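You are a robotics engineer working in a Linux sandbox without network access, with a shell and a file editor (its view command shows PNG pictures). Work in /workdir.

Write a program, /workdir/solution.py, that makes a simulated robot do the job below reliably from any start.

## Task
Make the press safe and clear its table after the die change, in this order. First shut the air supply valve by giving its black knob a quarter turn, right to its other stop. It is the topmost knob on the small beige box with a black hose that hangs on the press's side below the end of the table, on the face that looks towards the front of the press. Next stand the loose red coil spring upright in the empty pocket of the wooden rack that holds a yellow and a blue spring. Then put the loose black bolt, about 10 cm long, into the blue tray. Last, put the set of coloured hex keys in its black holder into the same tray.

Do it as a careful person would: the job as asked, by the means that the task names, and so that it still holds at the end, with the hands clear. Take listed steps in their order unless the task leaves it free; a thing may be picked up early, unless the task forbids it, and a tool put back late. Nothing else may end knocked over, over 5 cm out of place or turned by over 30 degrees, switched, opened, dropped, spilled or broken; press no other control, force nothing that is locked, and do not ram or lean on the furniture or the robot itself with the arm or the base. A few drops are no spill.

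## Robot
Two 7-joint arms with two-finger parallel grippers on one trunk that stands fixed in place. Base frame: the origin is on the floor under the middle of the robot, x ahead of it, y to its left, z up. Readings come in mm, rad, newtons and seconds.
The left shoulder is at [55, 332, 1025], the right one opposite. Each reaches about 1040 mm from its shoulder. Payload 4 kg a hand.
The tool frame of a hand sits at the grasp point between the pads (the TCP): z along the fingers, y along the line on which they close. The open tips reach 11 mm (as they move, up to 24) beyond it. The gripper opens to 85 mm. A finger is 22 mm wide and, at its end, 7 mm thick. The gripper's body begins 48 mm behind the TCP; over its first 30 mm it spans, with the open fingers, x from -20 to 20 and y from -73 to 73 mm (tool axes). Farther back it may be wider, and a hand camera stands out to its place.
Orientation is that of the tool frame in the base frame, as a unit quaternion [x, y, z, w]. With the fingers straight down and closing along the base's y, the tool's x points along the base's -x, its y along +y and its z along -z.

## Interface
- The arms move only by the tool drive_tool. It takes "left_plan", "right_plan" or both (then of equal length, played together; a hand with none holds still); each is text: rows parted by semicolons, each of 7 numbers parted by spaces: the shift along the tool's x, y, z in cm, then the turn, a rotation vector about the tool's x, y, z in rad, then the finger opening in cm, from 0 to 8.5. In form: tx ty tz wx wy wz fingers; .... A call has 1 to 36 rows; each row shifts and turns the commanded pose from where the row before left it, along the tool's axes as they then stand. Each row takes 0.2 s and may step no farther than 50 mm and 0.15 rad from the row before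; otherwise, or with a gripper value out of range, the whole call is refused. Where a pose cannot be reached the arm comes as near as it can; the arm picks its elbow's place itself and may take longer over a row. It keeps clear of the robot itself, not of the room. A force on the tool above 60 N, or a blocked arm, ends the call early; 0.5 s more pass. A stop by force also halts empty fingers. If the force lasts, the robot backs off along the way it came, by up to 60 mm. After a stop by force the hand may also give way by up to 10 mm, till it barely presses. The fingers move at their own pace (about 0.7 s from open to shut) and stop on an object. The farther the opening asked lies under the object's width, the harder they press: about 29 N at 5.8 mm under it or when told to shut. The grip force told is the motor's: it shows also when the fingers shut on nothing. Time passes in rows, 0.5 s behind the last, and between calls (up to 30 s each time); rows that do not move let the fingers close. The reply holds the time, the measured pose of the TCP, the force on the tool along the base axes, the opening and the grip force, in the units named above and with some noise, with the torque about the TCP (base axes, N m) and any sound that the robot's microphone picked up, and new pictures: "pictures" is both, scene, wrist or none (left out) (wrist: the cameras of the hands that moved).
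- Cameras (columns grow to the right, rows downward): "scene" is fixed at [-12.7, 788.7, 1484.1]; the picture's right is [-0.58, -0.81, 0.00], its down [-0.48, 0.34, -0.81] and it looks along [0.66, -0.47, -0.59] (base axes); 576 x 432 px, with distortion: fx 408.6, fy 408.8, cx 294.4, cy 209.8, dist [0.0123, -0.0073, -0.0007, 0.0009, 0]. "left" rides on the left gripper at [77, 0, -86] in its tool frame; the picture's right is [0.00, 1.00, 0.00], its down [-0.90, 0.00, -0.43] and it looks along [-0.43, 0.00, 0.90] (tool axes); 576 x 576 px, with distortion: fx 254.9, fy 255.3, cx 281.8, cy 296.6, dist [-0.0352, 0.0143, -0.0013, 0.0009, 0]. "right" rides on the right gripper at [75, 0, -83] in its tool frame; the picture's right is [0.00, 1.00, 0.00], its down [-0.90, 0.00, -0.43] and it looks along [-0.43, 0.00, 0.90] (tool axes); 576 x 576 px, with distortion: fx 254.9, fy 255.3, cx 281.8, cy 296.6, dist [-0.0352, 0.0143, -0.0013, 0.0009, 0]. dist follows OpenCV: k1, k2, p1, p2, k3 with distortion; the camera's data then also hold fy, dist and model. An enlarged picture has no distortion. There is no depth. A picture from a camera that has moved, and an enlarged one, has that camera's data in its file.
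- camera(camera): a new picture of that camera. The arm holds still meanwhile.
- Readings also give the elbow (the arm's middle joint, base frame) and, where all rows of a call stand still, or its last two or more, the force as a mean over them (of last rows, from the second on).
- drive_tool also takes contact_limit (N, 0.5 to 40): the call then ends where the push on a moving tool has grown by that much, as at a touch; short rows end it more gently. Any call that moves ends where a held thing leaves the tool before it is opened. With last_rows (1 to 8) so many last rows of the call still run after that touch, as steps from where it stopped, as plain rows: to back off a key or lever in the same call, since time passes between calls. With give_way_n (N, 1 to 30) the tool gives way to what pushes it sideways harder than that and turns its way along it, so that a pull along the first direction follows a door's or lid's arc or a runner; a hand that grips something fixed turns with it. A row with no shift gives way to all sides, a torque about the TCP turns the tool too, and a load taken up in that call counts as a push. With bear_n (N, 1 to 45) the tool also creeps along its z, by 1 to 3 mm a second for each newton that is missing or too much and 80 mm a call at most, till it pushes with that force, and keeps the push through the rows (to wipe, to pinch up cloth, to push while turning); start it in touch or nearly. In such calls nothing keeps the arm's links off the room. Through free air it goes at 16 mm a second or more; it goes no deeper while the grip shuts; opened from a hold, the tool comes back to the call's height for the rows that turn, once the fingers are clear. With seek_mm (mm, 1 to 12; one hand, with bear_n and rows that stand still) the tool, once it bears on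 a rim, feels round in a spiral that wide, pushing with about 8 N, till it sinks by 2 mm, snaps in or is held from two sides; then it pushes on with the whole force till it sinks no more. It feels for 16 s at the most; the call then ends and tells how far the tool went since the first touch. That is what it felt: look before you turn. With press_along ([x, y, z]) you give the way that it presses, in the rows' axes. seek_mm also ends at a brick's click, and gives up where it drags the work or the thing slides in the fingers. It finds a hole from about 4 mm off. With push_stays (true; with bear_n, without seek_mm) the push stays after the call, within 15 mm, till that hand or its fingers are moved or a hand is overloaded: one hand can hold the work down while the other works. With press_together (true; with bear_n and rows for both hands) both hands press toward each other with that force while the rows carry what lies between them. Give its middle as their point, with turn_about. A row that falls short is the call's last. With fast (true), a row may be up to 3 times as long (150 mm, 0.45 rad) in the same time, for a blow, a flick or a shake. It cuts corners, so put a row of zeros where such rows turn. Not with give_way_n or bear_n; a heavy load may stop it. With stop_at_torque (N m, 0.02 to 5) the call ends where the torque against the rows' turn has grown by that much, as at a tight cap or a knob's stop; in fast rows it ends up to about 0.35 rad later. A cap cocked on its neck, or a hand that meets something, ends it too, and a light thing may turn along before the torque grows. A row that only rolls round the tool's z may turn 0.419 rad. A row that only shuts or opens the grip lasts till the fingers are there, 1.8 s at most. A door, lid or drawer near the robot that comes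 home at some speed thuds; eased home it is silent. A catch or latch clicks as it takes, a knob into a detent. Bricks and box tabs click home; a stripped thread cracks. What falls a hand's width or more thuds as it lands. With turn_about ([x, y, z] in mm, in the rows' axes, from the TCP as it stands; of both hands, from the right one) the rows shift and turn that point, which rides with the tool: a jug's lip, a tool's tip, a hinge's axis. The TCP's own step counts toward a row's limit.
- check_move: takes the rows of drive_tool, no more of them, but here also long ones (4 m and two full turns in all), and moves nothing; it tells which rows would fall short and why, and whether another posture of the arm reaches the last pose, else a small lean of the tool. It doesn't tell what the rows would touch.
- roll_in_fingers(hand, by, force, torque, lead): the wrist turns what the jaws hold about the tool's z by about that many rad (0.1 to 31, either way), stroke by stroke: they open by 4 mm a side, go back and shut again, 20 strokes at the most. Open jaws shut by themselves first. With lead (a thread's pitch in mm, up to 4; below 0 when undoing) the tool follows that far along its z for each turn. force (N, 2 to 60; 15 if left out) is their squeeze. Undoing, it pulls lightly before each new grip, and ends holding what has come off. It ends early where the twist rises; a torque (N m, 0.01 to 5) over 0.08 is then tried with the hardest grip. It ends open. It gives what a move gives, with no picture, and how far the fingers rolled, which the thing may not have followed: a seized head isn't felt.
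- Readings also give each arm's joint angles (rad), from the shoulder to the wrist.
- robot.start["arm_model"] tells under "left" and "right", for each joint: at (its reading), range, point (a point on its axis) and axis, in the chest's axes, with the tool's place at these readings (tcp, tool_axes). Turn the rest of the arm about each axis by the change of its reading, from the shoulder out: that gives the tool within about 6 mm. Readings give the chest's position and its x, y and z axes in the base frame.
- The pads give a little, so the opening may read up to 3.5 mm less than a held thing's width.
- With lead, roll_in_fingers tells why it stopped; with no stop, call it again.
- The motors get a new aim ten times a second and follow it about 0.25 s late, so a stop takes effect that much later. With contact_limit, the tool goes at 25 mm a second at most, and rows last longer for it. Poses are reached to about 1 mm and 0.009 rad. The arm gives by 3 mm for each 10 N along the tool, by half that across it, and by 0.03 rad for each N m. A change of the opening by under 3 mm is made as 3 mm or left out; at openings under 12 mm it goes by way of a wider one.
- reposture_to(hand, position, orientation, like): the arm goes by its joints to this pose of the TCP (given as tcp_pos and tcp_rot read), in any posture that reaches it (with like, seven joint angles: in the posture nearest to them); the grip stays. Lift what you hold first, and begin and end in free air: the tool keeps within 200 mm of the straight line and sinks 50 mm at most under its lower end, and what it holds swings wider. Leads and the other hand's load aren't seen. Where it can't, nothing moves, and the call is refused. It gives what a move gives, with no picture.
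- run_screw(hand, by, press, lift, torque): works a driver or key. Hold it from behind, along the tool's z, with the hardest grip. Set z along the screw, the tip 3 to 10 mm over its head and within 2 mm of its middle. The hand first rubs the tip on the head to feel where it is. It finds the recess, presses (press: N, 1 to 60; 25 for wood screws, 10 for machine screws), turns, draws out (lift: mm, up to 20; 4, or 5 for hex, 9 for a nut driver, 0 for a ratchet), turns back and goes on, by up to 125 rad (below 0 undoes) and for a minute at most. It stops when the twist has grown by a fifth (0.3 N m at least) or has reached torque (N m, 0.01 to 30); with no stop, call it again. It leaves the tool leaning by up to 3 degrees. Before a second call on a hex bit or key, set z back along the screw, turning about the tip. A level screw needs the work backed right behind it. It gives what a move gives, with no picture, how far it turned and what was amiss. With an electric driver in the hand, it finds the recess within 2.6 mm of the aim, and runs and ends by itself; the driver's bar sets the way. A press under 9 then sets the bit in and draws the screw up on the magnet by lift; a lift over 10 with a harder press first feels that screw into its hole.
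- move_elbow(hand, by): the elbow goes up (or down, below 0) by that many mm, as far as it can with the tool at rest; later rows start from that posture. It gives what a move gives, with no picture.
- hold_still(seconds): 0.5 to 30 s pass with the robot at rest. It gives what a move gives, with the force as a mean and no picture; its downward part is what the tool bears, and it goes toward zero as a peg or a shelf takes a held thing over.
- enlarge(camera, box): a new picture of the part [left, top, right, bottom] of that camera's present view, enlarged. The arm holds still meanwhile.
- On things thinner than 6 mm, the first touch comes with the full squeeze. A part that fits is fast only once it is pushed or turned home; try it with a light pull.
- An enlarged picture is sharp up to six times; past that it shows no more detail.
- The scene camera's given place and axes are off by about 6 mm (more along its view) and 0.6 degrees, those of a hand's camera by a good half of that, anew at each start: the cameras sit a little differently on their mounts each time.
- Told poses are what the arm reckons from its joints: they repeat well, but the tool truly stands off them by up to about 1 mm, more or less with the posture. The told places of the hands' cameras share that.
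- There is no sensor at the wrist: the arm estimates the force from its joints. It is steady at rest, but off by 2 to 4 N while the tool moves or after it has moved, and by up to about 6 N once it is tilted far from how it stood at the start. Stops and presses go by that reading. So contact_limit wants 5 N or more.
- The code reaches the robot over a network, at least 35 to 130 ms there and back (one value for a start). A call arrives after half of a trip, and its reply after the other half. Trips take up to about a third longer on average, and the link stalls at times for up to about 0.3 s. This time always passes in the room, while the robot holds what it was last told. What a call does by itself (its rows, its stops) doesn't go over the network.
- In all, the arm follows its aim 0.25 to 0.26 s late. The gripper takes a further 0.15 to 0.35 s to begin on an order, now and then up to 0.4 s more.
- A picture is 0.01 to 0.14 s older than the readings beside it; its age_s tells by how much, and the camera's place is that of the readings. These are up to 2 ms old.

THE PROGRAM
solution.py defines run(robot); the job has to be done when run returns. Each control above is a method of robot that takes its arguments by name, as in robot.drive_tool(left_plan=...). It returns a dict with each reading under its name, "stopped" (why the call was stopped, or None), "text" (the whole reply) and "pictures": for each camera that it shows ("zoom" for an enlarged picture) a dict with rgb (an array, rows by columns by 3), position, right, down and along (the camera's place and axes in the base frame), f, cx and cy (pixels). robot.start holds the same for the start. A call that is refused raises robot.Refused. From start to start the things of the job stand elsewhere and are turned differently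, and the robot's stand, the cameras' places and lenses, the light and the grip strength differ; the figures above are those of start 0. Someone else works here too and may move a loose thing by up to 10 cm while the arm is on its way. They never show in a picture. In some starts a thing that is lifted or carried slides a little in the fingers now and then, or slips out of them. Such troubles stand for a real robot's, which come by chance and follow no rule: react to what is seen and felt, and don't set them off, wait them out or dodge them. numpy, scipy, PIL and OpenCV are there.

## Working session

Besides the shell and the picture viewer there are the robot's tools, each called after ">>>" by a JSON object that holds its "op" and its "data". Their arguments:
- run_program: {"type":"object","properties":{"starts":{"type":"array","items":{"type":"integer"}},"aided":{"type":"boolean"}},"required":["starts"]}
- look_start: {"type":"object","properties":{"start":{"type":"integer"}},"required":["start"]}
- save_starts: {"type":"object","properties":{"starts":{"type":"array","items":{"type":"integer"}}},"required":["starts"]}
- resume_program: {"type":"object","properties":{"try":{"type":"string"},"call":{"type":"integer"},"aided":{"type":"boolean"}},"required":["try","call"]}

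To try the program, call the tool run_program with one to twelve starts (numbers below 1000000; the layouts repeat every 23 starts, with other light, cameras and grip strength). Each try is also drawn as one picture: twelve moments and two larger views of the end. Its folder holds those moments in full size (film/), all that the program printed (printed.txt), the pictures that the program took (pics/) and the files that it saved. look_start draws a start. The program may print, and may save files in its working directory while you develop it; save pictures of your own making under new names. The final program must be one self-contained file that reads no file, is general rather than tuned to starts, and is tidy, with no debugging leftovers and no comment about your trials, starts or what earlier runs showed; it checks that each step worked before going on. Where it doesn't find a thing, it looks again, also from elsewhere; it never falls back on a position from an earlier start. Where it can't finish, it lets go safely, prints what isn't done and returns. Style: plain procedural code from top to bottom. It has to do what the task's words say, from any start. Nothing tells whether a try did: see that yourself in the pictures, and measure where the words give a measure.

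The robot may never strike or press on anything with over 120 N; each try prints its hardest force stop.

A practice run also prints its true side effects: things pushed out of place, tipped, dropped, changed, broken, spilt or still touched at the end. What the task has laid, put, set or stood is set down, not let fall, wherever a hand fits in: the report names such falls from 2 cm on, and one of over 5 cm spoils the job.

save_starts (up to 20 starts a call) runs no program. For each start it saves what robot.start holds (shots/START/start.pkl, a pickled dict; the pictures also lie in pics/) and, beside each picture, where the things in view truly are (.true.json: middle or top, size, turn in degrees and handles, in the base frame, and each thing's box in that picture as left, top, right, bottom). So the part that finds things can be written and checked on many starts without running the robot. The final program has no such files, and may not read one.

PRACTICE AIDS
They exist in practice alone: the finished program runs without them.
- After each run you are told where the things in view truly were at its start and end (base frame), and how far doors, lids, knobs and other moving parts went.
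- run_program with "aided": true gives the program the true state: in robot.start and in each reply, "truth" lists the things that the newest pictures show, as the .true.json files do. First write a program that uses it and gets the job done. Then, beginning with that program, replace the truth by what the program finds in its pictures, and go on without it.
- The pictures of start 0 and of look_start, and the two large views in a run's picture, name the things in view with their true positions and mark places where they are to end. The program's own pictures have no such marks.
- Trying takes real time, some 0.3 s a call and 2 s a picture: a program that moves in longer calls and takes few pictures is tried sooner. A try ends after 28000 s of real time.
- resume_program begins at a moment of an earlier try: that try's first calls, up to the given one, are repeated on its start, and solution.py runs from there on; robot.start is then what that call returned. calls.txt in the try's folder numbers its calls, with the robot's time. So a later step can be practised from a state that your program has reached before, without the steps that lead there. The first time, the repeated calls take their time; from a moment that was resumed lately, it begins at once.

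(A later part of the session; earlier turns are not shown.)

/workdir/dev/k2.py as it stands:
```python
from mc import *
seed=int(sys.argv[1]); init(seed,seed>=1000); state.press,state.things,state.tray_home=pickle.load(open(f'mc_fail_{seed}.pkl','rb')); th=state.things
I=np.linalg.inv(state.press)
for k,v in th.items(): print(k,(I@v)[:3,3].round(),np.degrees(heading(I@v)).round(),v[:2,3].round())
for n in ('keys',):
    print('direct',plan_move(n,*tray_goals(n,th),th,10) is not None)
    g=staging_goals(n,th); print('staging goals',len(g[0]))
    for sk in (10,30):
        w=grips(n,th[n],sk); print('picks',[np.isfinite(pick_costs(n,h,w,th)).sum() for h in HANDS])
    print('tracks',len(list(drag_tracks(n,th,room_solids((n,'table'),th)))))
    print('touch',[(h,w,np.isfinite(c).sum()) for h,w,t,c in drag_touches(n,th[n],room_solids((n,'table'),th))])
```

>>> {"op": "run_program", "data": {"starts": [1036,1037,1038,1039,1041,1043,1044,1046,1048,1049,1050,1051], "aided": true}}

```text
start 1036: the program ran to its end; ended at 633 s after 248 calls; force stops 0; side effects: none; picture: runs/060_start1036/film.png
truly, at the start (base frame, mm): air supply valve middle [626.0, -37.0, 533.0], turned to 45.0 degrees (shut -45.0, open 45.0); die spring middle [885.0, -282.0, 945.0], turned 160.0 degrees; free spring pocket top [765.0, -360.0, 911.0], turned 90.0 degrees; short slot bolt middle [693.0, -98.0, 950.0], turned 54.0 degrees; parts tray middle [983.0, 76.0, 937.0], turned -79.0 degrees; hex key set middle [950.0, -166.0, 914.0], turned -72.0 degrees
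truly, at the end (base frame, mm): air supply valve middle [626.0, -37.0, 533.0], turned to -45.0 degrees (shut -45.0, open 45.0); die spring middle [765.0, -361.0, 957.0], turned -170.0 degrees; free spring pocket top [765.0, -360.0, 911.0], turned 90.0 degrees; short slot bolt middle [922.0, 85.0, 954.0], turned 71.0 degrees; parts tray middle [986.0, 72.0, 937.0], turned -79.0 degrees; hex key set middle [1012.0, 89.0, 918.0], turned 32.0 degrees
truly, parts that move: air supply valve turns from -45 (shut) to 45 (open) degrees: 45 at the start, -45 to 45 on the way, -45 at the end
move-spring/r/c2/t45 move-bolt/l/c6/t45 move-keys/l/c9/t65 SLIP move-keys/r/c4/t50 move-tray/r/c4/t60 move-keys/r/c5/t30 SLIP move-keys/r/c5/t30 SLIP move-keys/r/c5/t30 move-tray/r/c5/t60

start 1037: the program ran to its end; ended at 486 s after 207 calls; force stops 0; side effects: none; picture: runs/060_start1037/film.png
truly, at the start (base frame, mm): air supply valve middle [626.0, -86.0, 533.0], turned to 45.0 degrees (shut -45.0, open 45.0); die spring middle [736.0, -232.0, 945.0], turned -11.0 degrees; free spring pocket top [765.0, -410.0, 911.0], turned 90.0 degrees; short slot bolt middle [771.0, -46.0, 950.0], turned -179.0 degrees; parts tray middle [946.0, -2.0, 937.0], turned 17.0 degrees; hex key set middle [990.0, -369.0, 914.0], turned -72.0 degrees
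truly, at the end (base frame, mm): air supply valve middle [626.0, -86.0, 533.0], turned to -45.0 degrees (shut -45.0, open 45.0); die spring middle [764.0, -411.0, 957.0], turned -27.0 degrees; free spring pocket top [765.0, -410.0, 911.0], turned 90.0 degrees; short slot bolt middle [905.0, 47.0, 954.0], turned -160.0 degrees; parts tray middle [946.0, -2.0, 937.0], turned 17.0 degrees; hex key set middle [955.0, -31.0, 918.0], turned 17.0 degrees
truly, parts that move: air supply valve turns from -45 (shut) to 45 (open) degrees: 45 at the start, -45 to 45 on the way, -45 at the end
move-spring/r/c2/t30 move-bolt/l/c5/t45 drag-keys/r/c8/t56 move-keys/r/c6/t65 move-tray/l/c4/t50 move-keys/r/c5/t35 move-tray/r/c4/t55

start 1038: the program ran to its end; ended at 532 s after 223 calls; force stops 0; side effects: none; picture: runs/060_start1038/film.png
truly, at the start (base frame, mm): air supply valve middle [576.0, -87.0, 533.0], turned to 45.0 degrees (shut -45.0, open 45.0); die spring middle [695.0, -492.0, 945.0], turned 69.0 degrees; free spring pocket top [715.0, -410.0, 911.0], turned 90.0 degrees; short slot bolt middle [676.0, -144.0, 950.0], turned 140.0 degrees; parts tray middle [908.0, 12.0, 937.0], turned 4.0 degrees; hex key set middle [896.0, -225.0, 914.0], turned 148.0 degrees
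truly, at the end (base frame, mm): air supply valve middle [576.0, -87.0, 533.0], turned to -45.0 degrees (shut -45.0, open 45.0); die spring middle [715.0, -410.0, 957.0], turned 82.0 degrees; free spring pocket top [715.0, -410.0, 911.0], turned 90.0 degrees; short slot bolt middle [886.0, -51.0, 954.0], turned 117.0 degrees; parts tray middle [907.0, 11.0, 937.0], turned 4.0 degrees; hex key set middle [903.0, 56.0, 918.0], turned -146.0 degrees
truly, parts that move: air supply valve turns from -45 (shut) to 45 (open) degrees: 45 at the start, -45 to 45 on the way, -45 at the end; main switch turns from -45 (shut) to 45 (open) degrees: 45 at the start, 45 to 45 on the way, 45 at the end; mode selector turns from -50 (shut) to 50 (open) degrees: 50 at the start, 50 to 50 on the way, 50 at the end; right run button slides from 0 (shut) to 6 (open) mm: -0 at the start, -0 to -0 on the way, -0 at the end
move-spring/r/c2/t30 move-bolt/r/c5/t50 move-keys/r/c4/t45 move-tray/l/c4/t35 move-keys/r/c5/t35 move-keys/r/c5/t35 move-tray/r/c3/t20 move-keys/r/c8/t25 move-tray/l/c4/t50

start 1039: the program ran to its end; ended at 379 s after 155 calls; force stops 0; side effects: none; picture: runs/060_start1039/film.png
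truly, at the start (base frame, mm): air supply valve middle [626.0, -37.0, 533.0], turned to 45.0 degrees (shut -45.0, open 45.0); die spring middle [721.0, -188.0, 945.0], turned 91.0 degrees; free spring pocket top [765.0, -360.0, 911.0], turned 90.0 degrees; short slot bolt middle [717.0, -56.0, 950.0], turned 50.0 degrees; parts tray middle [914.0, 38.0, 937.0], turned 109.0 degrees; hex key set middle [848.0, -220.0, 914.0], turned 142.0 degrees
truly, at the end (base frame, mm): air supply valve middle [626.0, -37.0, 533.0], turned to -45.0 degrees (shut -45.0, open 45.0); die spring middle [764.0, -360.0, 957.0], turned 68.0 degrees; free spring pocket top [765.0, -360.0, 911.0], turned 90.0 degrees; short slot bolt middle [867.0, -5.0, 954.0], turned 36.0 degrees; parts tray middle [914.0, 38.0, 937.0], turned 109.0 degrees; hex key set middle [948.0, 37.0, 918.0], turned 179.0 degrees
truly, parts that move: air supply valve turns from -45 (shut) to 45 (open) degrees: 45 at the start, -45 to 45 on the way, -45 at the end
move-spring/r/c2/t30 move-bolt/r/c5/t45 move-tray/r/c3/t45 move-keys/r/c7/t35 move-tray/r/c5/t55

start 1041: the program ran to its end; ended at 547 s after 219 calls; force stops 0; side effects: none; picture: runs/060_start1041/film.png
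truly, at the start (base frame, mm): air supply valve middle [626.0, -87.0, 533.0], turned to 45.0 degrees (shut -45.0, open 45.0); die spring middle [904.0, -312.0, 945.0], turned -83.0 degrees; free spring pocket top [765.0, -410.0, 911.0], turned 90.0 degrees; short slot bolt middle [760.0, 74.0, 950.0], turned 1.0 degrees; parts tray middle [1007.0, -14.0, 937.0], turned -62.0 degrees; hex key set middle [985.0, -222.0, 914.0], turned -94.0 degrees
truly, at the end (base frame, mm): air supply valve middle [626.0, -87.0, 533.0], turned to -45.0 degrees (shut -45.0, open 45.0); die spring middle [765.0, -407.0, 957.0], turned -73.0 degrees; free spring pocket top [765.0, -410.0, 911.0], turned 90.0 degrees; short slot bolt middle [949.0, -17.0, 954.0], turned -14.0 degrees; parts tray middle [1009.0, -12.0, 937.0], turned -62.0 degrees; hex key set middle [1036.0, 2.0, 918.0], turned -152.0 degrees
truly, parts that move: air supply valve turns from -45 (shut) to 45 (open) degrees: 45 at the start, -45 to 45 on the way, -45 at the end
move-spring/r/c2/t40 move-bolt/r/c6/t55 drag-keys/r/c5/t56 move-keys/r/c5/t45 move-tray/r/c5/t55 move-tray/r/c5/t55 move-tray/r/c5/t55 move-keys/r/c7/t25 move-tray/r/c6/t60

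start 1043: the program ran to its end; ended at 590 s after 235 calls; force stops 0; side effects: none; picture: runs/060_start1043/film.png
truly, at the start (base frame, mm): air supply valve middle [626.0, -37.0, 533.0], turned to 45.0 degrees (shut -45.0, open 45.0); die spring middle [790.0, -248.0, 945.0], turned -91.0 degrees; free spring pocket top [765.0, -360.0, 911.0], turned 90.0 degrees; short slot bolt middle [734.0, -12.0, 950.0], turned 54.0 degrees; parts tray middle [1015.0, 49.0, 937.0], turned 103.0 degrees; hex key set middle [965.0, -285.0, 914.0], turned -104.0 degrees
truly, at the end (base frame, mm): air supply valve middle [626.0, -37.0, 533.0], turned to -45.0 degrees (shut -45.0, open 45.0); die spring middle [764.0, -360.0, 957.0], turned -103.0 degrees; free spring pocket top [765.0, -360.0, 911.0], turned 90.0 degrees; short slot bolt middle [959.0, 56.0, 954.0], turned 73.0 degrees; parts tray middle [1019.0, 50.0, 937.0], turned 104.0 degrees; hex key set middle [1046.0, 70.0, 918.0], turned -136.0 degrees
truly, parts that move: air supply valve turns from -45 (shut) to 45 (open) degrees: 45 at the start, -45 to 45 on the way, -45 at the end; right run button slides from 0 (shut) to 6 (open) mm: -0 at the start, -0 to -0 on the way, -0 at the end
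move-spring/r/c2/t30 move-bolt/l/c6/t55 drag-keys/r/c6/t60 move-keys/r/c6/t50 move-tray/r/c5/t60 move-tray/r/c3/t30 move-keys/r/c5/t35 move-tray/r/c6/t60

start 1044: the program ran to its end; ended at 432 s after 163 calls; force stops 0; side effects: none; picture: runs/060_start1044/film.png
truly, at the start (base frame, mm): air supply valve middle [576.0, -137.0, 533.0], turned to 45.0 degrees (shut -45.0, open 45.0); die spring middle [656.0, -294.0, 945.0], turned -2.0 degrees; free spring pocket top [714.0, -460.0, 911.0], turned 90.0 degrees; short slot bolt middle [674.0, 5.0, 950.0], turned -65.0 degrees; parts tray middle [943.0, -48.0, 937.0], turned -40.0 degrees; hex key set middle [818.0, -297.0, 914.0], turned 19.0 degrees
truly, at the end (base frame, mm): air supply valve middle [576.0, -137.0, 533.0], turned to -45.0 degrees (shut -45.0, open 45.0); die spring middle [713.0, -461.0, 957.0], turned -16.0 degrees; free spring pocket top [714.0, -460.0, 911.0], turned 90.0 degrees; short slot bolt middle [890.0, -81.0, 954.0], turned -49.0 degrees; parts tray middle [944.0, -49.0, 937.0], turned -40.0 degrees; hex key set middle [974.0, -34.0, 918.0], turned 10.0 degrees
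truly, parts that move: air supply valve turns from -45 (shut) to 45 (open) degrees: 45 at the start, -45 to 45 on the way, -45 at the end
move-spring/r/c2/t30 move-bolt/r/c5/t45 move-tray/r/c3/t40 move-keys/r/c6/t30 move-tray/r/c6/t40

start 1046: the program ran to its end; ended at 449 s after 181 calls; force stops 0; side effects: none; picture: runs/060_start1046/film.png
truly, at the start (base frame, mm): air supply valve middle [676.0, -87.0, 533.0], turned to 45.0 degrees (shut -45.0, open 45.0); die spring middle [752.0, -271.0, 945.0], turned 180.0 degrees; free spring pocket top [815.0, -410.0, 911.0], turned 90.0 degrees; short slot bolt middle [760.0, -9.0, 950.0], turned -171.0 degrees; parts tray middle [941.0, -21.0, 937.0], turned 174.0 degrees; hex key set middle [837.0, -270.0, 914.0], turned 80.0 degrees
truly, at the end (base frame, mm): air supply valve middle [676.0, -87.0, 533.0], turned to -45.0 degrees (shut -45.0, open 45.0); die spring middle [813.0, -411.0, 957.0], turned 166.0 degrees; free spring pocket top [815.0, -410.0, 911.0], turned 90.0 degrees; short slot bolt middle [916.0, -81.0, 954.0], turned 173.0 degrees; parts tray middle [945.0, -23.0, 937.0], turned 174.0 degrees; hex key set middle [949.0, 7.0, 918.0], turned 5.0 degrees
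truly, parts that move: air supply valve turns from -45 (shut) to 45 (open) degrees: 45 at the start, -45 to 45 on the way, -45 at the end
move-spring/r/c2/t30 move-bolt/r/c5/t45 move-keys/r/c5/t40 move-tray/r/c4/t45 move-keys/r/c5/t30 move-tray/l/c5/t55

start 1048: the program ran to its end; ended at 544 s after 221 calls; force stops 0; side effects: none; picture: runs/060_start1048/film.png
truly, at the start (base frame, mm): air supply valve middle [626.0, -86.0, 533.0], turned to 45.0 degrees (shut -45.0, open 45.0); die spring middle [773.0, -325.0, 945.0], turned 114.0 degrees; free spring pocket top [765.0, -410.0, 911.0], turned 90.0 degrees; short slot bolt middle [739.0, -105.0, 950.0], turned 110.0 degrees; parts tray middle [1019.0, -10.0, 937.0], turned 74.0 degrees; hex key set middle [985.0, -260.0, 914.0], turned -165.0 degrees
truly, at the end (base frame, mm): air supply valve middle [626.0, -86.0, 533.0], turned to -45.0 degrees (shut -45.0, open 45.0); die spring middle [764.0, -407.0, 957.0], turned 108.0 degrees; free spring pocket top [765.0, -410.0, 911.0], turned 90.0 degrees; short slot bolt middle [959.0, -18.0, 954.0], turned 107.0 degrees; parts tray middle [1024.0, -9.0, 937.0], turned 76.0 degrees; hex key set middle [1056.0, -4.0, 918.0], turned -155.0 degrees
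truly, parts that move: air supply valve turns from -45 (shut) to 45 (open) degrees: 45 at the start, -45 to 45 on the way, -45 at the end
move-spring/r/c2/t30 move-bolt/r/c6/t55 move-keys/r/c4/t50 move-tray/l/c5/t60 move-tray/l/c4/t45 move-keys/r/c6/t35 move-tray/l/c6/t60

start 1049: the program ran to its end; ended at 509 s after 195 calls; force stops 0; side effects: none; picture: runs/060_start1049/film.png
truly, at the start (base frame, mm): air supply valve middle [626.0, -137.0, 533.0], turned to 45.0 degrees (shut -45.0, open 45.0); die spring middle [907.0, -317.0, 945.0], turned 18.0 degrees; free spring pocket top [764.0, -460.0, 911.0], turned 90.0 degrees; short slot bolt middle [769.0, -21.0, 950.0], turned -78.0 degrees; parts tray middle [999.0, -48.0, 937.0], turned 9.0 degrees; hex key set middle [1033.0, -410.0, 914.0], turned -157.0 degrees
truly, at the end (base frame, mm): air supply valve middle [626.0, -137.0, 533.0], turned to -45.0 degrees (shut -45.0, open 45.0); die spring middle [766.0, -462.0, 957.0], turned 11.0 degrees; free spring pocket top [764.0, -460.0, 911.0], turned 90.0 degrees; short slot bolt middle [984.0, -115.0, 954.0], turned -83.0 degrees; parts tray middle [998.0, -51.0, 937.0], turned 9.0 degrees; hex key set middle [993.0, -19.0, 918.0], turned -160.0 degrees
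truly, parts that move: air supply valve turns from -45 (shut) to 45 (open) degrees: 45 at the start, -45 to 45 on the way, -45 at the end
move-spring/r/c2/t40 move-bolt/r/c5/t60 move-keys/r/c8/t55 SLIP SLIP move-keys/r/c7/t30 move-tray/r/c5/t55 move-keys/r/c5/t35 move-tray/r/c5/t55

start 1050: the program ran to its end; ended at 601 s after 230 calls; force stops 0; side effects: none; picture: runs/060_start1050/film.png
truly, at the start (base frame, mm): air supply valve middle [626.0, -87.0, 533.0], turned to 45.0 degrees (shut -45.0, open 45.0); die spring middle [727.0, -317.0, 945.0], turned 88.0 degrees; free spring pocket top [765.0, -410.0, 911.0], turned 90.0 degrees; short slot bolt middle [801.0, -27.0, 950.0], turned 152.0 degrees; parts tray middle [939.0, -39.0, 937.0], turned 179.0 degrees; hex key set middle [821.0, -243.0, 914.0], turned -85.0 degrees
truly, at the end (base frame, mm): air supply valve middle [626.0, -87.0, 533.0], turned to -45.0 degrees (shut -45.0, open 45.0); die spring middle [763.0, -410.0, 957.0], turned 78.0 degrees; free spring pocket top [765.0, -410.0, 911.0], turned 90.0 degrees; short slot bolt middle [902.0, -103.0, 954.0], turned 158.0 degrees; parts tray middle [929.0, -41.0, 937.0], turned 179.0 degrees; hex key set middle [929.0, -12.0, 918.0], turned -1.0 degrees
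truly, parts that move: air supply valve turns from -45 (shut) to 45 (open) degrees: 45 at the start, -45 to 45 on the way, -45 at the end
move-spring/r/c2/t30 move-bolt/r/c5/t45 move-keys/r/c6/t45 move-tray/r/c4/t40 move-tray/r/c3/t25 move-keys/r/c5/t30 move-keys/r/c5/t30 move-keys/r/c7/t65 move-keys/r/c5/t30 move-tray/l/c4/t55

start 1051: the program ran to its end; ended at 512 s after 219 calls; force stops 0; side effects: none; picture: runs/060_start1051/film.png
truly, at the start (base frame, mm): air supply valve middle [626.0, -137.0, 533.0], turned to 45.0 degrees (shut -45.0, open 45.0); die spring middle [726.0, -361.0, 945.0], turned 120.0 degrees; free spring pocket top [764.0, -460.0, 911.0], turned 90.0 degrees; short slot bolt middle [789.0, -148.0, 950.0], turned -38.0 degrees; parts tray middle [1004.0, -53.0, 937.0], turned -48.0 degrees; hex key set middle [1054.0, -427.0, 914.0], turned -36.0 degrees
truly, at the end (base frame, mm): air supply valve middle [626.0, -137.0, 533.0], turned to -45.0 degrees (shut -45.0, open 45.0); die spring middle [764.0, -459.0, 957.0], turned 118.0 degrees; free spring pocket top [764.0, -460.0, 911.0], turned 90.0 degrees; short slot bolt middle [947.0, -78.0, 954.0], turned -37.0 degrees; parts tray middle [1005.0, -54.0, 937.0], turned -48.0 degrees; hex key set middle [1038.0, -44.0, 918.0], turned 2.0 degrees
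truly, parts that move: air supply valve turns from -45 (shut) to 45 (open) degrees: 45 at the start, -45 to 45 on the way, -45 at the end
move-spring/r/c2/t30 move-bolt/r/c5/t50 move-keys/r/c6/t60 SLIP move-tray/r/c4/t55 move-keys/r/c6/t35 move-tray/r/c3/t20 move-keys/r/c7/t20 move-tray/r/c7/t55
```

```bash
cd /workdir/dev; cat an.py; python an.py 060 2>&1 | cut -c1-220 | head -80
```

```text
import sys,glob,re
for d in sorted(glob.glob('/workdir/runs/'+sys.argv[1]+'*'),key=lambda s:int(s.split('start')[1].split('_')[0])):
    try: L=open(d+'/debug.txt').read().split('\n')
    except FileNotFoundError: continue
    print('==',d.split('/')[-1],open(d+'/printed.txt').read()[:400].strip())
    tag=''
    for l in L:
        if 'picture' in l: tag=' '.join(l.split()[0:1]+l.split()[2:5])
        m=re.search(r'locate (\w+) (\[.*?\]) (None|\(.*?\)) ?(err (\S+) (\S+) (\S+) yaw (\S+))?',l)
        if m:
            bad=m[3]=='None' or 'up 1.0' not in l
            if m[4]:
                e=[float(m[i]) for i in (5,6,7,8)]
                lim=3.5 if 'back 50' in tag or ('over' in tag and m[1]=='rack') else 10
                bad|= (e[0]**2+e[1]**2+e[2]**2)**.5>lim or (abs(e[3])>8 and (m[1]!='bolt' or 'back 50' in tag))
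            mv=re.search(r'moved (\d+)',l)
            if mv and int(mv[1])>12: bad=True
            if bad: print('  ',tag,'|',re.sub(r"\.0\b|'|up 1.0",'',l.strip()[7:]))
        if 'knob None' in l or 'press None' in l or 'REFUSED' in l: print('  ',tag,l.strip()[:110])
== 060_start1036 move-spring/r/c2/t45 move-bolt/l/c6/t45 move-keys/l/c9/t65 SLIP move-keys/r/c4/t50 move-tray/r/c4/t60 move-keys/r/c5/t30 SLIP move-keys/r/c5/t30 SLIP move-keys/r/c5/t30 move-tray/r/c5/t60
   [115] keys left keys | keys [0.15, 0.63] ([905, -187, 914], -27, ) err 0.5 1.3 0 yaw 1.2 moved 127 12.3s
   [182] keys left keys | keys [0.11, 0.52] ([742, -189, 914], 7, ) err 0.5 -1.6 0 yaw -1.8 moved 28 5.8s
== 060_start1037 move-spring/r/c2/t30 move-bolt/l/c5/t45 drag-keys/r/c8/t56 move-keys/r/c6/t65 move-tray/l/c4/t50 move-keys/r/c5/t35 move-tray/r/c4/t55
== 060_start1038 move-spring/r/c2/t30 move-bolt/r/c5/t50 move-keys/r/c4/t45 move-tray/l/c4/t35 move-keys/r/c5/t35 move-keys/r/c5/t35 move-tray/r/c3/t20 move-keys/r/c8/t25 move-tray/l/c4/t50
   [148] keys back 50 | keys [0.11, 0.58] ([738, -290, 914], 180, ) err -0.9 -0.2 0 yaw -0.1 moved 50 3.9s
   [152] keys back 130 | keys [0.14, 0.52] ([777, -308, 914], -178, ) err -1 0.4 0 yaw 0.5 moved 45 6.2s
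== 060_start1039 move-spring/r/c2/t30 move-bolt/r/c5/t45 move-tray/r/c3/t45 move-keys/r/c7/t35 move-tray/r/c5/t55
== 060_start1041 move-spring/r/c2/t40 move-bolt/r/c6/t55 drag-keys/r/c5/t56 move-keys/r/c5/t45 move-tray/r/c5/t55 move-tray/r/c5/t55 move-tray/r/c5/t55 move-keys/r/c7/t25 move-tray/r/c6/t60
   [136] tray back 50 | tray [0.44, 0.44] ([1015, -13, 938], 115, ) err 3 7.8 0 yaw -2.6 moved 13 1.0s
   [140] tray back 130 | tray [0.55] ([1007, -14, 938], 117, ) err -0.5 -0.2 0 yaw -0.5 moved 13 0.3s
== 060_start1043 move-spring/r/c2/t30 move-bolt/l/c6/t55 drag-keys/r/c6/t60 move-keys/r/c6/t50 move-tray/r/c5/t60 move-tray/r/c3/t30 move-keys/r/c5/t35 move-tray/r/c6/t60
   [98] stock | bolt [0.41, 0.39] ([955, 62, 954], 90, ) err 6.9 2.6 0 yaw 16.6 BAD moved 13 3.6s
   [164] stock | bolt [0.63] ([748, 58, 954], 69, ) err 5.4 0.6 -0 yaw -3.7 moved 13 0.3s
== 060_start1044 move-spring/r/c2/t30 move-bolt/r/c5/t45 move-tray/r/c3/t40 move-keys/r/c6/t30 move-tray/r/c6/t40
   [24] again | keys [0.4] None   14.8s
   [53] stock | keys [0.41] None   17.5s
   [73] stock | keys [0.42] None   16.2s
   [94] stock | keys [0.42] None   13.6s
== 060_start1046 move-spring/r/c2/t30 move-bolt/r/c5/t45 move-keys/r/c5/t40 move-tray/r/c4/t45 move-keys/r/c5/t30 move-tray/l/c5/t55
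   [113] tray back 50 | tray [0.48, 0.48] ([944, -23, 938], -6, ) err -3.2 1.9 0 yaw 0.1 moved 1 1.8s
== 060_start1048 move-spring/r/c2/t30 move-bolt/r/c6/t55 move-keys/r/c4/t50 move-tray/l/c5/t60 move-tray/l/c4/t45 move-keys/r/c6/t35 move-tray/l/c6/t60
   [122] tray back 50 | tray [0.61] ([1025, -9, 938], 76, ) err 2.2 -5.2 0 yaw 1.6 moved 8 0.4s
== 060_start1049 move-spring/r/c2/t40 move-bolt/r/c5/t60 move-keys/r/c8/t55 SLIP SLIP move-keys/r/c7/t30 move-tray/r/c5/t55 move-keys/r/c5/t35 move-tray/r/c5/t55
   [105] keys left keys | keys [0.07, 0.44] ([897, -360, 914], -154, ) err -3.5 -2.2 0 yaw -0.8 moved 67 10.2s
== 060_start1050 move-spring/r/c2/t30 move-bolt/r/c5/t45 move-keys/r/c6/t45 move-tray/r/c4/t40 move-tray/r/c3/t25 move-keys/r/c5/t30 move-keys/r/c5/t30 move-keys/r/c7/t65 move-keys/r/c5/t30 move-tray/l/c4/t55
   [114] tray back 50 | tray [0.37, 0.34] ([931, -42, 938], 179, ) err 8 2.9 0 yaw -0.3 moved 8 2.0s
   [154] keys back 50 | keys [0.19, 0.61] ([747, -264, 914], -14, ) err 2.1 -13.1 0 yaw 0.5 BAD moved 30 3.8s
   [158] keys back 130 | keys [0.11, 0.65] ([754, -223, 914], -15, ) err 0.4 -1.8 0 yaw -0 moved 42 5.7s
== 060_start1051 move-spring/r/c2/t30 move-bolt/r/c5/t50 move-keys/r/c6/t60 SLIP move-tray/r/c4/t55 move-keys/r/c6/t35 move-tray/r/c3/t20 move-keys/r/c7/t20 move-tray/r/c7/t55
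   [148] keys back 50 | keys [0.04, 0.39] None   7.7s
   [168] stock | keys [0.05, 0.59] ([760, -364, 914], -2, ) err -0.6 1.8 0 yaw -1 moved 54 7.1s
```

```bash
cd /workdir/dev; python k2.py 1074; python k2.py 1041
```

```text
spring [ 139. -310.  912.] 0.0 [ 769. -461.]
rack [ 197. -310.  900.] 0.0 [ 827. -461.]
bolt [320.  76. 904.] -39.0 [951. -75.]
tray [378.  97. 900.] -48.0 [1008.  -54.]
keys [ 392. -318.  900.] -37.0 [1022. -469.]
direct False
staging goals 256
picks [np.int64(0), np.int64(0)]
picks [np.int64(0), np.int64(0)]
tracks 47
touch [('left', 0, np.int64(0)), ('right', 0, np.int64(0)), ('left', 64.0, np.int64(0)), ('right', 64.0, np.int64(0))]
spring [ 139. -310.  912.] 0.0 [ 768. -411.]
rack [ 197. -310.  900.] 0.0 [ 826. -411.]
bolt [264.  54. 904.] 8.0 [894. -47.]
tray [323.  43. 900.] -72.0 [952. -58.]
keys [ 254. -172.  900.] -89.0 [ 884. -273.]
direct False
staging goals 154
picks [np.int64(0), np.int64(0)]
picks [np.int64(0), np.int64(0)]
tracks 0
touch [('left', 0, np.int64(11)), ('right', 0, np.int64(196)), ('left', 64.0, np.int64(0)), ('right', 64.0, np.int64(12))]
```

```bash
cd /workdir/runs; for s in 1041 1043 1048 1050; do echo == $s; grep -n "PLAN" 060_start$s/debug.txt | cut -c1-150; done; awk '/PLAN move-tray/{f=1} /PLAN move-keys/{f=0} f' 060_start1041/debug.txt | cut -c1-190 | head -70
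```

```text
== 1041
45:PLAN move-spring/r/c2/t40 from [ 905.37 -309.52  900.  ] to [ 766.13 -408.85  911.5 ]
73:PLAN move-bolt/r/c6/t55 from [761.17  76.89 900.  ] to [949.43 -19.12 904.  ]
101:PLAN drag-keys/r/c5/t56 from [ 986.82 -221.9   900.  ] to [ 881.82 -222.52  900.  ]
124:PLAN move-keys/r/c5/t45 from [ 881.81 -223.1   900.  ] to [ 742.68 -265.68  900.  ]
150:PLAN move-tray/r/c5/t55 from [1011.6   -11.56  900.  ] to [806.   -64.25 900.  ]
159:PLAN move-tray/r/c5/t55 from [1015.25  -12.98  900.  ] to [805.71 -14.21 900.  ]
164:PLAN move-tray/r/c5/t55 from [1006.6   -13.69  900.  ] to [806.01 -65.09 900.  ]
197:PLAN move-keys/r/c7/t25 from [ 744.5  -264.24  900.  ] to [834.18 -51.27 904.  ]
225:PLAN move-tray/r/c6/t60 from [810.82 -64.4  900.  ] to [1007.33  -14.4   900.  ]
== 1043
45:PLAN move-spring/r/c2/t30 from [ 790.09 -245.82  900.  ] to [ 763.6  -357.53  911.5 ]
73:PLAN move-bolt/l/c6/t55 from [734.05 -11.14 900.  ] to [951.92  58.48 904.  ]
101:PLAN drag-keys/r/c6/t60 from [ 963.51 -282.53  900.  ] to [ 893.58 -182.49  900.  ]
124:PLAN move-keys/r/c6/t50 from [ 895.55 -182.3   900.  ] to [ 741.49 -214.77  900.  ]
149:PLAN move-tray/r/c5/t60 from [1018.9   46.8  900. ] to [806.16  46.93 900.  ]
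183:PLAN move-tray/r/c3/t30 from [807.23  45.67 900.  ] to [751.16  45.7  900.  ]
209:PLAN move-keys/r/c5/t35 from [ 747.47 -213.37  900.  ] to [779.34  64.53 904.  ]
237:PLAN move-tray/r/c6/t60 from [754.02  45.41 900.  ] to [1016.19   47.81  900.  ]
== 1048
45:PLAN move-spring/r/c2/t30 from [ 774.18 -323.08  900.  ] to [ 764.99 -408.56  911.5 ]
73:PLAN move-bolt/r/c6/t55 from [ 740.65 -105.03  900.  ] to [958.66 -14.95 904.  ]
101:PLAN move-keys/r/c4/t50 from [ 984.82 -258.73  900.  ] to [ 742.57 -265.48  900.  ]
127:PLAN move-tray/l/c5/t60 from [1019.62  -10.02  900.  ] to [805.71 -11.17 900.  ]
154:PLAN move-tray/l/c4/t45 from [963.02  -6.68 900.  ] to [805.69  -7.52 900.  ]
185:PLAN move-keys/r/c6/t35 from [ 743.27 -265.24  900.  ] to [837.72  -1.22 904.  ]
213:PLAN move-tray/l/c6/t60 from [806.03  -7.38 900.  ] to [1024.55   -9.32  900.  ]
== 1050
43:PLAN move-spring/r/c2/t30 from [ 727.38 -316.71  900.  ] to [ 763.07 -410.29  911.5 ]
71:PLAN move-bolt/r/c5/t45 from [802.09 -29.68 900.  ] to [ 912.31 -103.96  904.  ]
99:PLAN move-keys/r/c6/t45 from [ 821.16 -244.36  900.  ] to [ 737.14 -292.16  900.  ]
124:PLAN move-tray/r/c4/t40 from [937.88 -41.74 900.  ] to [856.73 -61.99 900.  ]
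151:PLAN move-tray/r/c3/t25 from [866.25 -62.94 900.  ] to [801.73 -62.92 900.  ]
178:PLAN move-keys/r/c5/t30 from [ 738.72 -293.09  900.  ] to [807.91 -35.93 904.  ]
187:PLAN move-keys/r/c5/t30 from [ 746.67 -264.17  900.  ] to [807.91 -35.93 904.  ]
192:PLAN move-keys/r/c7/t65 from [ 753.87 -222.84  900.  ] to [ 737.14 -292.16  900.  ]
218:PLAN move-keys/r/c5/t30 from [ 745.7 -295.3  900. ] to [807.91 -35.93 904.  ]
246:PLAN move-tray/l/c4/t55 from [803.7  -62.45 900.  ] to [930.99 -41.79 900.  ]
PLAN move-tray/r/c5/t55 from [1011.6   -11.56  900.  ] to [806.   -64.25 900.  ]
  [131] 396.3 drive r [ 685.4 -214.1 1179.2] w30.8 g0.2 F[1.8, -1.2, 0.4]  
  [133] 400.2 drive r [ 869.8   -0.5 1091.7] w30.8 g0.1 F[2.2, -0.6, 3.0]  
  [134] picture tray back 130 tray [1007.  -14.  938.] -62
     locate tray [0.54] ([1006.0, -13.0, 938.0], 117, 'up 1.0') err -0.9 -0.4 0.0 yaw -0.5 moved 8 0.3s
  [135] 401.9 drive r [ 898.5   18.5 1021.2] w30.8 g0.1 F[2.5, -2.0, 2.1]  
  [136] picture tray back 50 tray [1007.  -14.  938.] -62
     locate tray [0.44, 0.44] ([1015.0, -13.0, 938.0], 115, 'up 1.0') err 3.0 7.8 0.0 yaw -2.6 moved 13 1.0s
  [137] 404.3 drive r [ 870.    -0.5 1091.3] w30.8 g0.0 F[3.2, -1.3, 2.1]  
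PLAN move-tray/r/c5/t55 from [1015.25  -12.98  900.  ] to [805.71 -14.21 900.  ]
  [139] 414.9 drive r [ 874.6    6.6 1092.2] w30.8 g0.1 F[1.8, -0.3, 2.6]  
  [140] picture tray back 130 tray [1007.  -14.  938.] -62
     locate tray [0.55] ([1007.0, -14.0, 938.0], 117, 'up 1.0') err -0.5 -0.2 0.0 yaw -0.5 moved 13 0.3s
  [141] 416.0 drive r [ 874.4    7.  1092.3] w30.8 g0.1 F[2.3, -1.3, 3.2]  
PLAN move-tray/r/c5/t55 from [1006.6   -13.69  900.  ] to [806.01 -65.09 900.  ]
  [143] 427.4 drive r [ 865.1    1.7 1091.6] w30.8 g0.0 F[1.9, -1.4, 4.5]  
  [144] picture tray back 130 tray [1007.  -14.  938.] -62
     locate tray [0.54] ([1007.0, -13.0, 938.0], 118, 'up 1.0') err -0.5 0.6 0.0 yaw -0.3 moved 1 0.3s
  [145] 429.1 drive r [ 898.8   17.4 1020.4] w30.8 g0.1 F[2.2, -2.3, 1.7]  
  [146] picture tray back 50 tray [1007.  -14.  938.] -62
     locate tray [0.53] ([1007.0, -14.0, 938.0], 118, 'up 1.0') err 0.5 0.1 0.0 yaw -0.5 moved 1 0.4s
  [147] 432.1 drive r [918.9  27.3 976.2] w30.8 g0.0 F[2.4, -1.1, 2.9]  
  [148] 433.4 drive r [918.8  27.4 976.4] w2.9 g24.8 F[3.3, -0.7, 2.6]  
  [149] 434.5 drive r [924.6  29.  983. ] w3.2 g24.5 F[1.9, -1.7, -2.0]  
  [150] 436.0 drive r [905.   24.1 987.1] w3.2 g24.8 F[2.8, -0.6, -3.6]  
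  [151] 437.3 drive r [887.1  19.4 987.1] w3.2 g24.7 F[2.3, -0.6, -3.8]  
  [152] 438.6 drive r [868.8  15.4 987.4] w3.2 g23.8 F[3.9, -2.0, -5.8]  
  [153] 440.0 drive r [850.6  10.1 987.1] w3.2 g24.6 F[2.6, -1.8, -2.8]  
  [154] 441.3 drive r [832.2   5.3 987.5] w3.2 g24.7 F[3.5, -0.8, -4.6]  
  [155] 442.6 drive r [814.5   0.3 987.6] w3.2 g24.5 F[2.2, -1.2, -5.0]  
  [156] 443.9 drive r [796.4  -3.9 987.5] w3.2 g24.6 F[3.1, -2.0, -3.4]  
  [157] 445.2 drive r [777.7  -7.9 987.7] w3.2 g24.2 F[1.9, -1.3, -4.0]  
  [158] 446.5 drive r [759.2 -13.5 987.6] w3.2 g24.9 F[1.8, -1.4, -3.8]  
  [159] 447.8 drive r [741.  -18.3 987.8] w3.2 g25.2 F[3.0, -1.5, -3.5]  
  [160] 449.1 drive r [722.8 -23.4 988. ] w3.2 g24.8 F[2.9, -0.4, -4.7]  
  [161] 450.3 drive r [718.7 -24.8 979.1] w3.2 g24.8 F[3.3, -1.2, 2.4]  
  [162] 451.9 drive r [719.  -24.5 979.5] w18.8 g0.0 F[2.9, 0.0, 2.6]  
  [163] 453.2 drive r [ 681.5  -44.6 1056.9] w18.8 g0.0 F[3.2, -2.1, 1.5]  
  [164] 454.8 drive r [ 681.4  -43.6 1056.9] w85.1 g0.0 F[3.2, -2.8, 2.7]  
  [165] picture tray left tray [809. -65. 938.] -62
     locate tray [0.61] ([808.0, -65.0, 938.0], 118, 'up 1.0') err -0.3 -1.3 0.0 yaw -0.1 moved 3 0.3s
  [168] picture stock
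     locate rack [0.53] ([824.0, -408.0, 922.0], 1, 'up 1.0') err 1.1 2.4 0.0 yaw 0.5 moved 2 0.4s
     locate tray [0.63] ([812.0, -65.0, 938.0], 120, 'up 1.0') err 1.1 2.8 0.0 yaw 1.5 moved 7 0.3s
     locate spring [0.49, 0.49, 0.26, 0.15] ([767.0, -405.0, 956.0], 4, 'up 1.0') err -0.9 2.2 -0.5 yaw 0.0 moved 1 2.0s
     locate keys [0.44, 0.44] ([748.0, -264.0, 914.0], -162, 'up 1.0') err -4.2 -0.2 0.0 yaw 2.5 moved 4 5.3s
     locate bolt [0.71] ([750.0, -66.0, 954.0], -12, 'up 1.0') err 0.1 4.3 -0.0 yaw 1.4 moved 7 0.3s
PLAN move-tray/r/c6/t60 from [810.82 -64.4  900.  ] to [1007.33  -14.4   900.  ]
  [191] 505.3 drive r [ 685.2 -213.8 1179.6] w31.5 g0.0 F[2.6, -1.8, 2.2]  
  [194] 511.1 drive r [ 749.9 -186.7 1087.8] w31.5 g0.0 F[1.1, -1.0, 2.0]  
  [195] picture tray back 130 tray [809. -65. 938.] -62
     locate tray [0.56] ([810.0, -66.0, 938.0], 119, 'up 1.0') err 1.0 0.2 0.0 yaw 1.1 moved 3 0.4s
  [196] 513.1 drive r [ 784.2 -168.3 1018.2] w31.5 g0.0 F[3.1, -2.8, 2.7]  
  [197] picture tray back 50 tray [809. -65. 938.] -62
     locate tray [0.53] ([809.0, -66.0, 938.0], 119, 'up 1.0') err 0.9 -0.7 0.0 yaw 1.1 moved 1 0.4s
  [198] 516.1 drive r [ 805.7 -157.8  975.8] w31.5 g0.1 F[3.4, -2.2, 1.8]  
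  [199] 517.6 drive r [ 805.4 -157.5  975.8] w3.2 g23.9 F[3.1, -2.1, 2.4]  
  [200] 518.5 drive r [ 800.8 -159.6  979.3] w2.9 g24.1 F[4.2, -2.3, 0.2]  
  [201] 519.9 drive r [ 818.9 -154.1  980.6] w3.2 g24.3 F[2.7, -1.7, -0.6]  
  [202] 521.2 drive r [ 836.9 -149.3  980.5] w3.2 g24.2 F[2.2, -3.1, -3.0]  
  [203] 522.5 drive r [ 855.2 -144.   980.7] w3.2 g24.2 F[2.0, -2.4, -4.7]  
  [204] 523.8 drive r [ 873.  -139.   980.8] w3.2 g24.7 F[3.2, -0.5, -1.1]  
  [205] 525.1 drive r [ 890.1 -134.   981. ] w3.2 g24.6 F[1.7, -0.9, -2.9]  
  [206] 527.1 drive r [ 908.4 -129.2  981.3] w3.2 g24.6 F[1.6, -0.9, -4.7]  
  [207] 528.4 drive r [ 926.4 -124.2  981.6] w3.2 g24.6 F[3.2, -2.5, -2.9]  
  [208] 529.9 drive r [ 944.2 -119.3  981.2] w3.2 g24.5 F[2.6, -2.1, -4.9]  
  [209] 531.5 drive r [ 962.4 -114.8  981. ] w3.2 g24.8 F[2.9, -1.3, -3.3]  
  [210] 532.9 drive r [ 980.6 -109.6  978.5] w3.2 g24.7 F[1.7, -3.5, -3.1]  
  [211] 534.2 drive r [ 998.7 -105.7  977.6] w3.2 g24.2 F[0.5, -3.7, -0.9]  
  [212] 535.3 drive r [1003.7 -103.4  976.9] w3.2 g24.6 F[3.3, -2.7, 0.4]  
```

```bash
cd /workdir/runs; sed -n 127,184p 060_start1048/debug.txt | grep -v "locate \(rack\|spring\|keys\|bolt\)" | cut -c1-170; echo; sed -n 124,150p 060_start1050/debug.txt | grep -v "locate \(rack\|spring\|keys\|bolt\)"| cut -c1-170
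```

```text
PLAN move-tray/l/c5/t60 from [1019.62  -10.02  900.  ] to [805.71 -11.17 900.  ]
  [115] 366.8 drive l [ 439.8  328.8 1272. ] w30.8 g0.1 F[-1.1, 1.0, 0.2]  
  [119] 373.3 drive l [ 932.7   95.6 1088. ] w30.8 g0.1 F[-0.4, -0.7, 0.3]  
  [120] picture tray back 130 tray [1019.  -10.  938.] 74
     locate tray [0.54] ([1017.0, -6.0, 938.0], 75, 'up 1.0') err 3.0 2.6 0.0 yaw 1.3 moved 6 0.3s
  [121] 375.1 drive l [ 967.6   86.7 1019.8] w30.8 g0.1 F[-4.1, -0.5, 2.4]  
  [122] picture tray back 50 tray [1019.  -10.  938.] 74
     locate tray [0.61] ([1025.0, -9.0, 938.0], 76, 'up 1.0') err 2.2 -5.2 0.0 yaw 1.6 moved 8 0.4s
  [123] 378.3 drive l [997.9  78.5 974.8] w30.8 g0.1 F[-1.3, -0.3, 2.9]  
  [124] 379.6 drive l [997.6  78.2 974.6] w2.7 g18.5 F[-0.8, -0.6, 2.2]  
  [125] 380.9 drive l [1002.8   79.5  976.2] w3.1 g18.9 F[-1.3, -0.2, -1.8]  
  [126] 382.3 drive l [983.1  78.1 976.6] w3.1 g18.6 F[-0.9, -0.4, -3.2]  
  [127] 383.7 drive l [962.9  78.4 978.6] w3.1 g18.9 F[-2.2, -1.9, -4.1]  
  [128] 385.0 drive l [943.3  77.8 983. ] w3.9 g19.7 F[-3.3, 0.4, -3.6]  
  [129] 386.4 drive l [927.9  83.5 986.2] w5.5 g21.6 F[4.2, 2.8, -1.3]  
  [130] 387.6 drive l [938.5  78.1 976.6] w3.1 g18.8 F[0.3, -2.4, 0.1]  
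  [131] 388.8 drive l [939.2  78.7 975.2] w18.7 g0.0 F[-0.9, -0.5, 0.0]  
  [132] 390.1 drive l [ 894.9   89.9 1053.2] w18.7 g0.1 F[-1.5, 1.8, 0.6]  
  [133] 391.7 drive l [ 894.8   90.5 1052.9] w85.0 g0.0 F[-1.5, 1.7, 1.1]  
  [134] picture tray left tray [964. -10. 938.] 76
     locate tray [0.62] ([963.0, -7.0, 938.0], 76, 'up 1.0') err 3.0 1.8 0.0 yaw 0.3 moved 5 0.3s
  [139] picture stock
     locate tray [0.51] ([964.0, -10.0, 938.0], 76, 'up 1.0') err -0.4 0.2 0.0 yaw -0.2 moved 5 0.3s
PLAN move-tray/l/c4/t45 from [963.02  -6.68 900.  ] to [805.69  -7.52 900.  ]
  [142] 419.4 drive l [ 439.7  328.7 1271.9] w30.8 g0.1 F[-2.5, -0.4, 1.2]  
  [146] 425.7 drive l [ 877.7   94.2 1098.2] w30.8 g0.0 F[-1.4, 0.4, 1.9]  
  [147] picture tray back 130 tray [964. -10. 938.] 76
     locate tray [0.61] ([965.0, -7.0, 938.0], 76, 'up 1.0') err 3.4 -0.4 0.0 yaw 0.3 moved 2 0.3s
  [148] 427.5 drive l [ 909.7   88.  1024.4] w30.8 g0.0 F[-0.3, 0.7, 1.6]  
  [149] picture tray back 50 tray [964. -10. 938.] 76
     locate tray [0.62] ([965.0, -9.0, 938.0], 76, 'up 1.0') err 0.9 -0.6 0.0 yaw 0.1 moved 3 0.3s
  [150] 430.5 drive l [927.9  79.8 978.3] w30.8 g0.2 F[-3.3, -0.3, 1.8]  
  [151] 432.2 drive l [927.9  80.  978.4] w3.1 g18.4 F[-3.2, 0.0, 1.0]  
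  [152] 433.4 drive l [933.4  79.6 984.5] w3.1 g18.2 F[-1.7, -1.2, -2.8]  
  [153] 434.8 drive l [912.6  79.5 987.4] w3.5 g19.6 F[-0.5, -1.6, -4.8]  
  [154] 436.2 drive l [893.2  80.1 986.3] w3.5 g19.0 F[0.2, -1.3, -3.2]  
  [155] 437.5 drive l [873.   80.7 987.3] w3.9 g19.3 F[-2.0, -0.8, -2.8]  
  [156] 438.9 drive l [853.8  80.5 986.7] w3.9 g19.5 F[-1.1, -0.6, -2.5]  
  [157] 440.2 drive l [832.8  81.  985.7] w3.9 g19.4 F[1.1, 0.2, -3.8]  
  [158] 441.6 drive l [813.   81.4 985.7] w3.9 g19.5 F[-0.9, -0.9, -3.4]  
  [159] 442.9 drive l [793.2  81.4 986. ] w3.9 g18.9 F[-0.7, -1.6, -4.2]  
  [160] 444.3 drive l [772.9  81.8 986.7] w3.9 g19.2 F[-0.5, 0.6, -4.2]  
  [161] 445.4 drive l [767.9  81.  979.1] w2.7 g18.2 F[-0.1, -0.6, 2.1]  
  [162] 447.4 drive l [767.9  81.3 978.9] w18.7 g0.0 F[-1.2, 0.0, 2.2]  
  [163] 448.9 drive l [ 733.5   89.7 1060.6] w18.7 g0.0 F[-1.9, 0.5, 2.6]  
  [164] 450.7 drive l [ 733.5   89.8 1060.4] w84.6 g0.0 F[-1.8, 0.6, 1.8]  
  [165] picture tray left tray [805.  -9. 938.] 77
     locate tray [0.68] ([806.0, -6.0, 938.0], 77, 'up 1.0') err 2.8 -0.2 0.0 yaw 0.4 moved 3 0.3s
  [170] picture stock
     locate tray [0.65] ([808.0, -8.0, 938.0], 77, 'up 1.0') err 1.5 -2.4 0.0 yaw 0.3 moved 3 0.3s

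PLAN move-tray/r/c4/t40 from [937.88 -41.74 900.  ] to [856.73 -61.99 900.  ]
  [109] 354.3 drive r [ 680.6 -215.8 1179.3] w30.8 g0.1 F[-2.3, 0.6, 1.6]  
  [111] 357.0 drive r [ 852.4 -148.6 1101.2] w30.8 g0.1 F[-3.3, -0.8, 0.1]  
  [112] picture tray back 130 tray [939. -39. 938.] 179
     locate tray [0.49, 0.49] ([938.0, -43.0, 938.0], 179, 'up 1.0') err 1.0 4.4 0.0 yaw 0.1 moved 2 1.8s
  [113] 360.5 drive r [ 880.9 -151.  1025.8] w30.8 g0.2 F[-3.9, -0.3, -0.7]  
  [114] picture tray back 50 tray [939. -39. 938.] 179
     locate tray [0.37, 0.34] ([931.0, -42.0, 938.0], 179, 'up 1.0') err 8.0 2.9 0.0 yaw -0.3 moved 8 2.0s
  [115] 365.2 drive r [ 888.5 -148.3  977.6] w30.8 g0.1 F[-3.6, -1.1, 0.5]  
  [116] 366.7 drive r [ 888.5 -148.1  977.9] w3.2 g21.3 F[-4.1, -1.0, 1.3]  
  [117] 367.8 drive r [ 894.  -146.4  986.7] w2.8 g21.7 F[-3.6, 0.6, -2.9]  
  [118] 369.2 drive r [ 875.9 -151.7  988.1] w2.8 g21.9 F[-0.9, 0.1, -2.8]  
  [119] 370.6 drive r [ 857.3 -157.6  988.2] w2.8 g21.3 F[-1.9, 0.6, -4.9]  
  [120] 372.0 drive r [ 839.5 -162.9  989.2] w2.8 g21.1 F[-2.1, 0.3, -4.1]  
  [121] 374.1 drive r [ 821.6 -167.8  989.8] w3.2 g21.5 F[-3.6, -0.6, -3.5]  
  [122] 375.4 drive r [ 816.2 -169.7  980.1] w3.2 g21.5 F[-0.1, -1.0, -2.2]  
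  [123] 377.4 drive r [ 816.3 -170.   978.4] w18.9 g0.0 F[-3.1, 0.0, 0.2]  
  [124] 379.0 drive r [ 785.8 -169.4 1062.5] w18.9 g0.1 F[-2.2, 1.4, 1.4]  
  [125] 380.8 drive r [ 785.8 -169.4 1062.7] w85.1 g0.0 F[-3.3, -0.2, 1.0]  
  [126] picture tray left tray [867. -61. 938.] 179
     locate tray [0.38, 0.38] ([866.0, -63.0, 938.0], -180, 'up 1.0') err 0.7 2.0 0.0 yaw 1.0 moved 11 1.8s
  [128] picture stock
     locate tray [0.48, 0.48] ([866.0, -65.0, 938.0], 179, 'up 1.0') err 0.8 4.1 0.0 yaw 0.1 moved 4 0.9s
```

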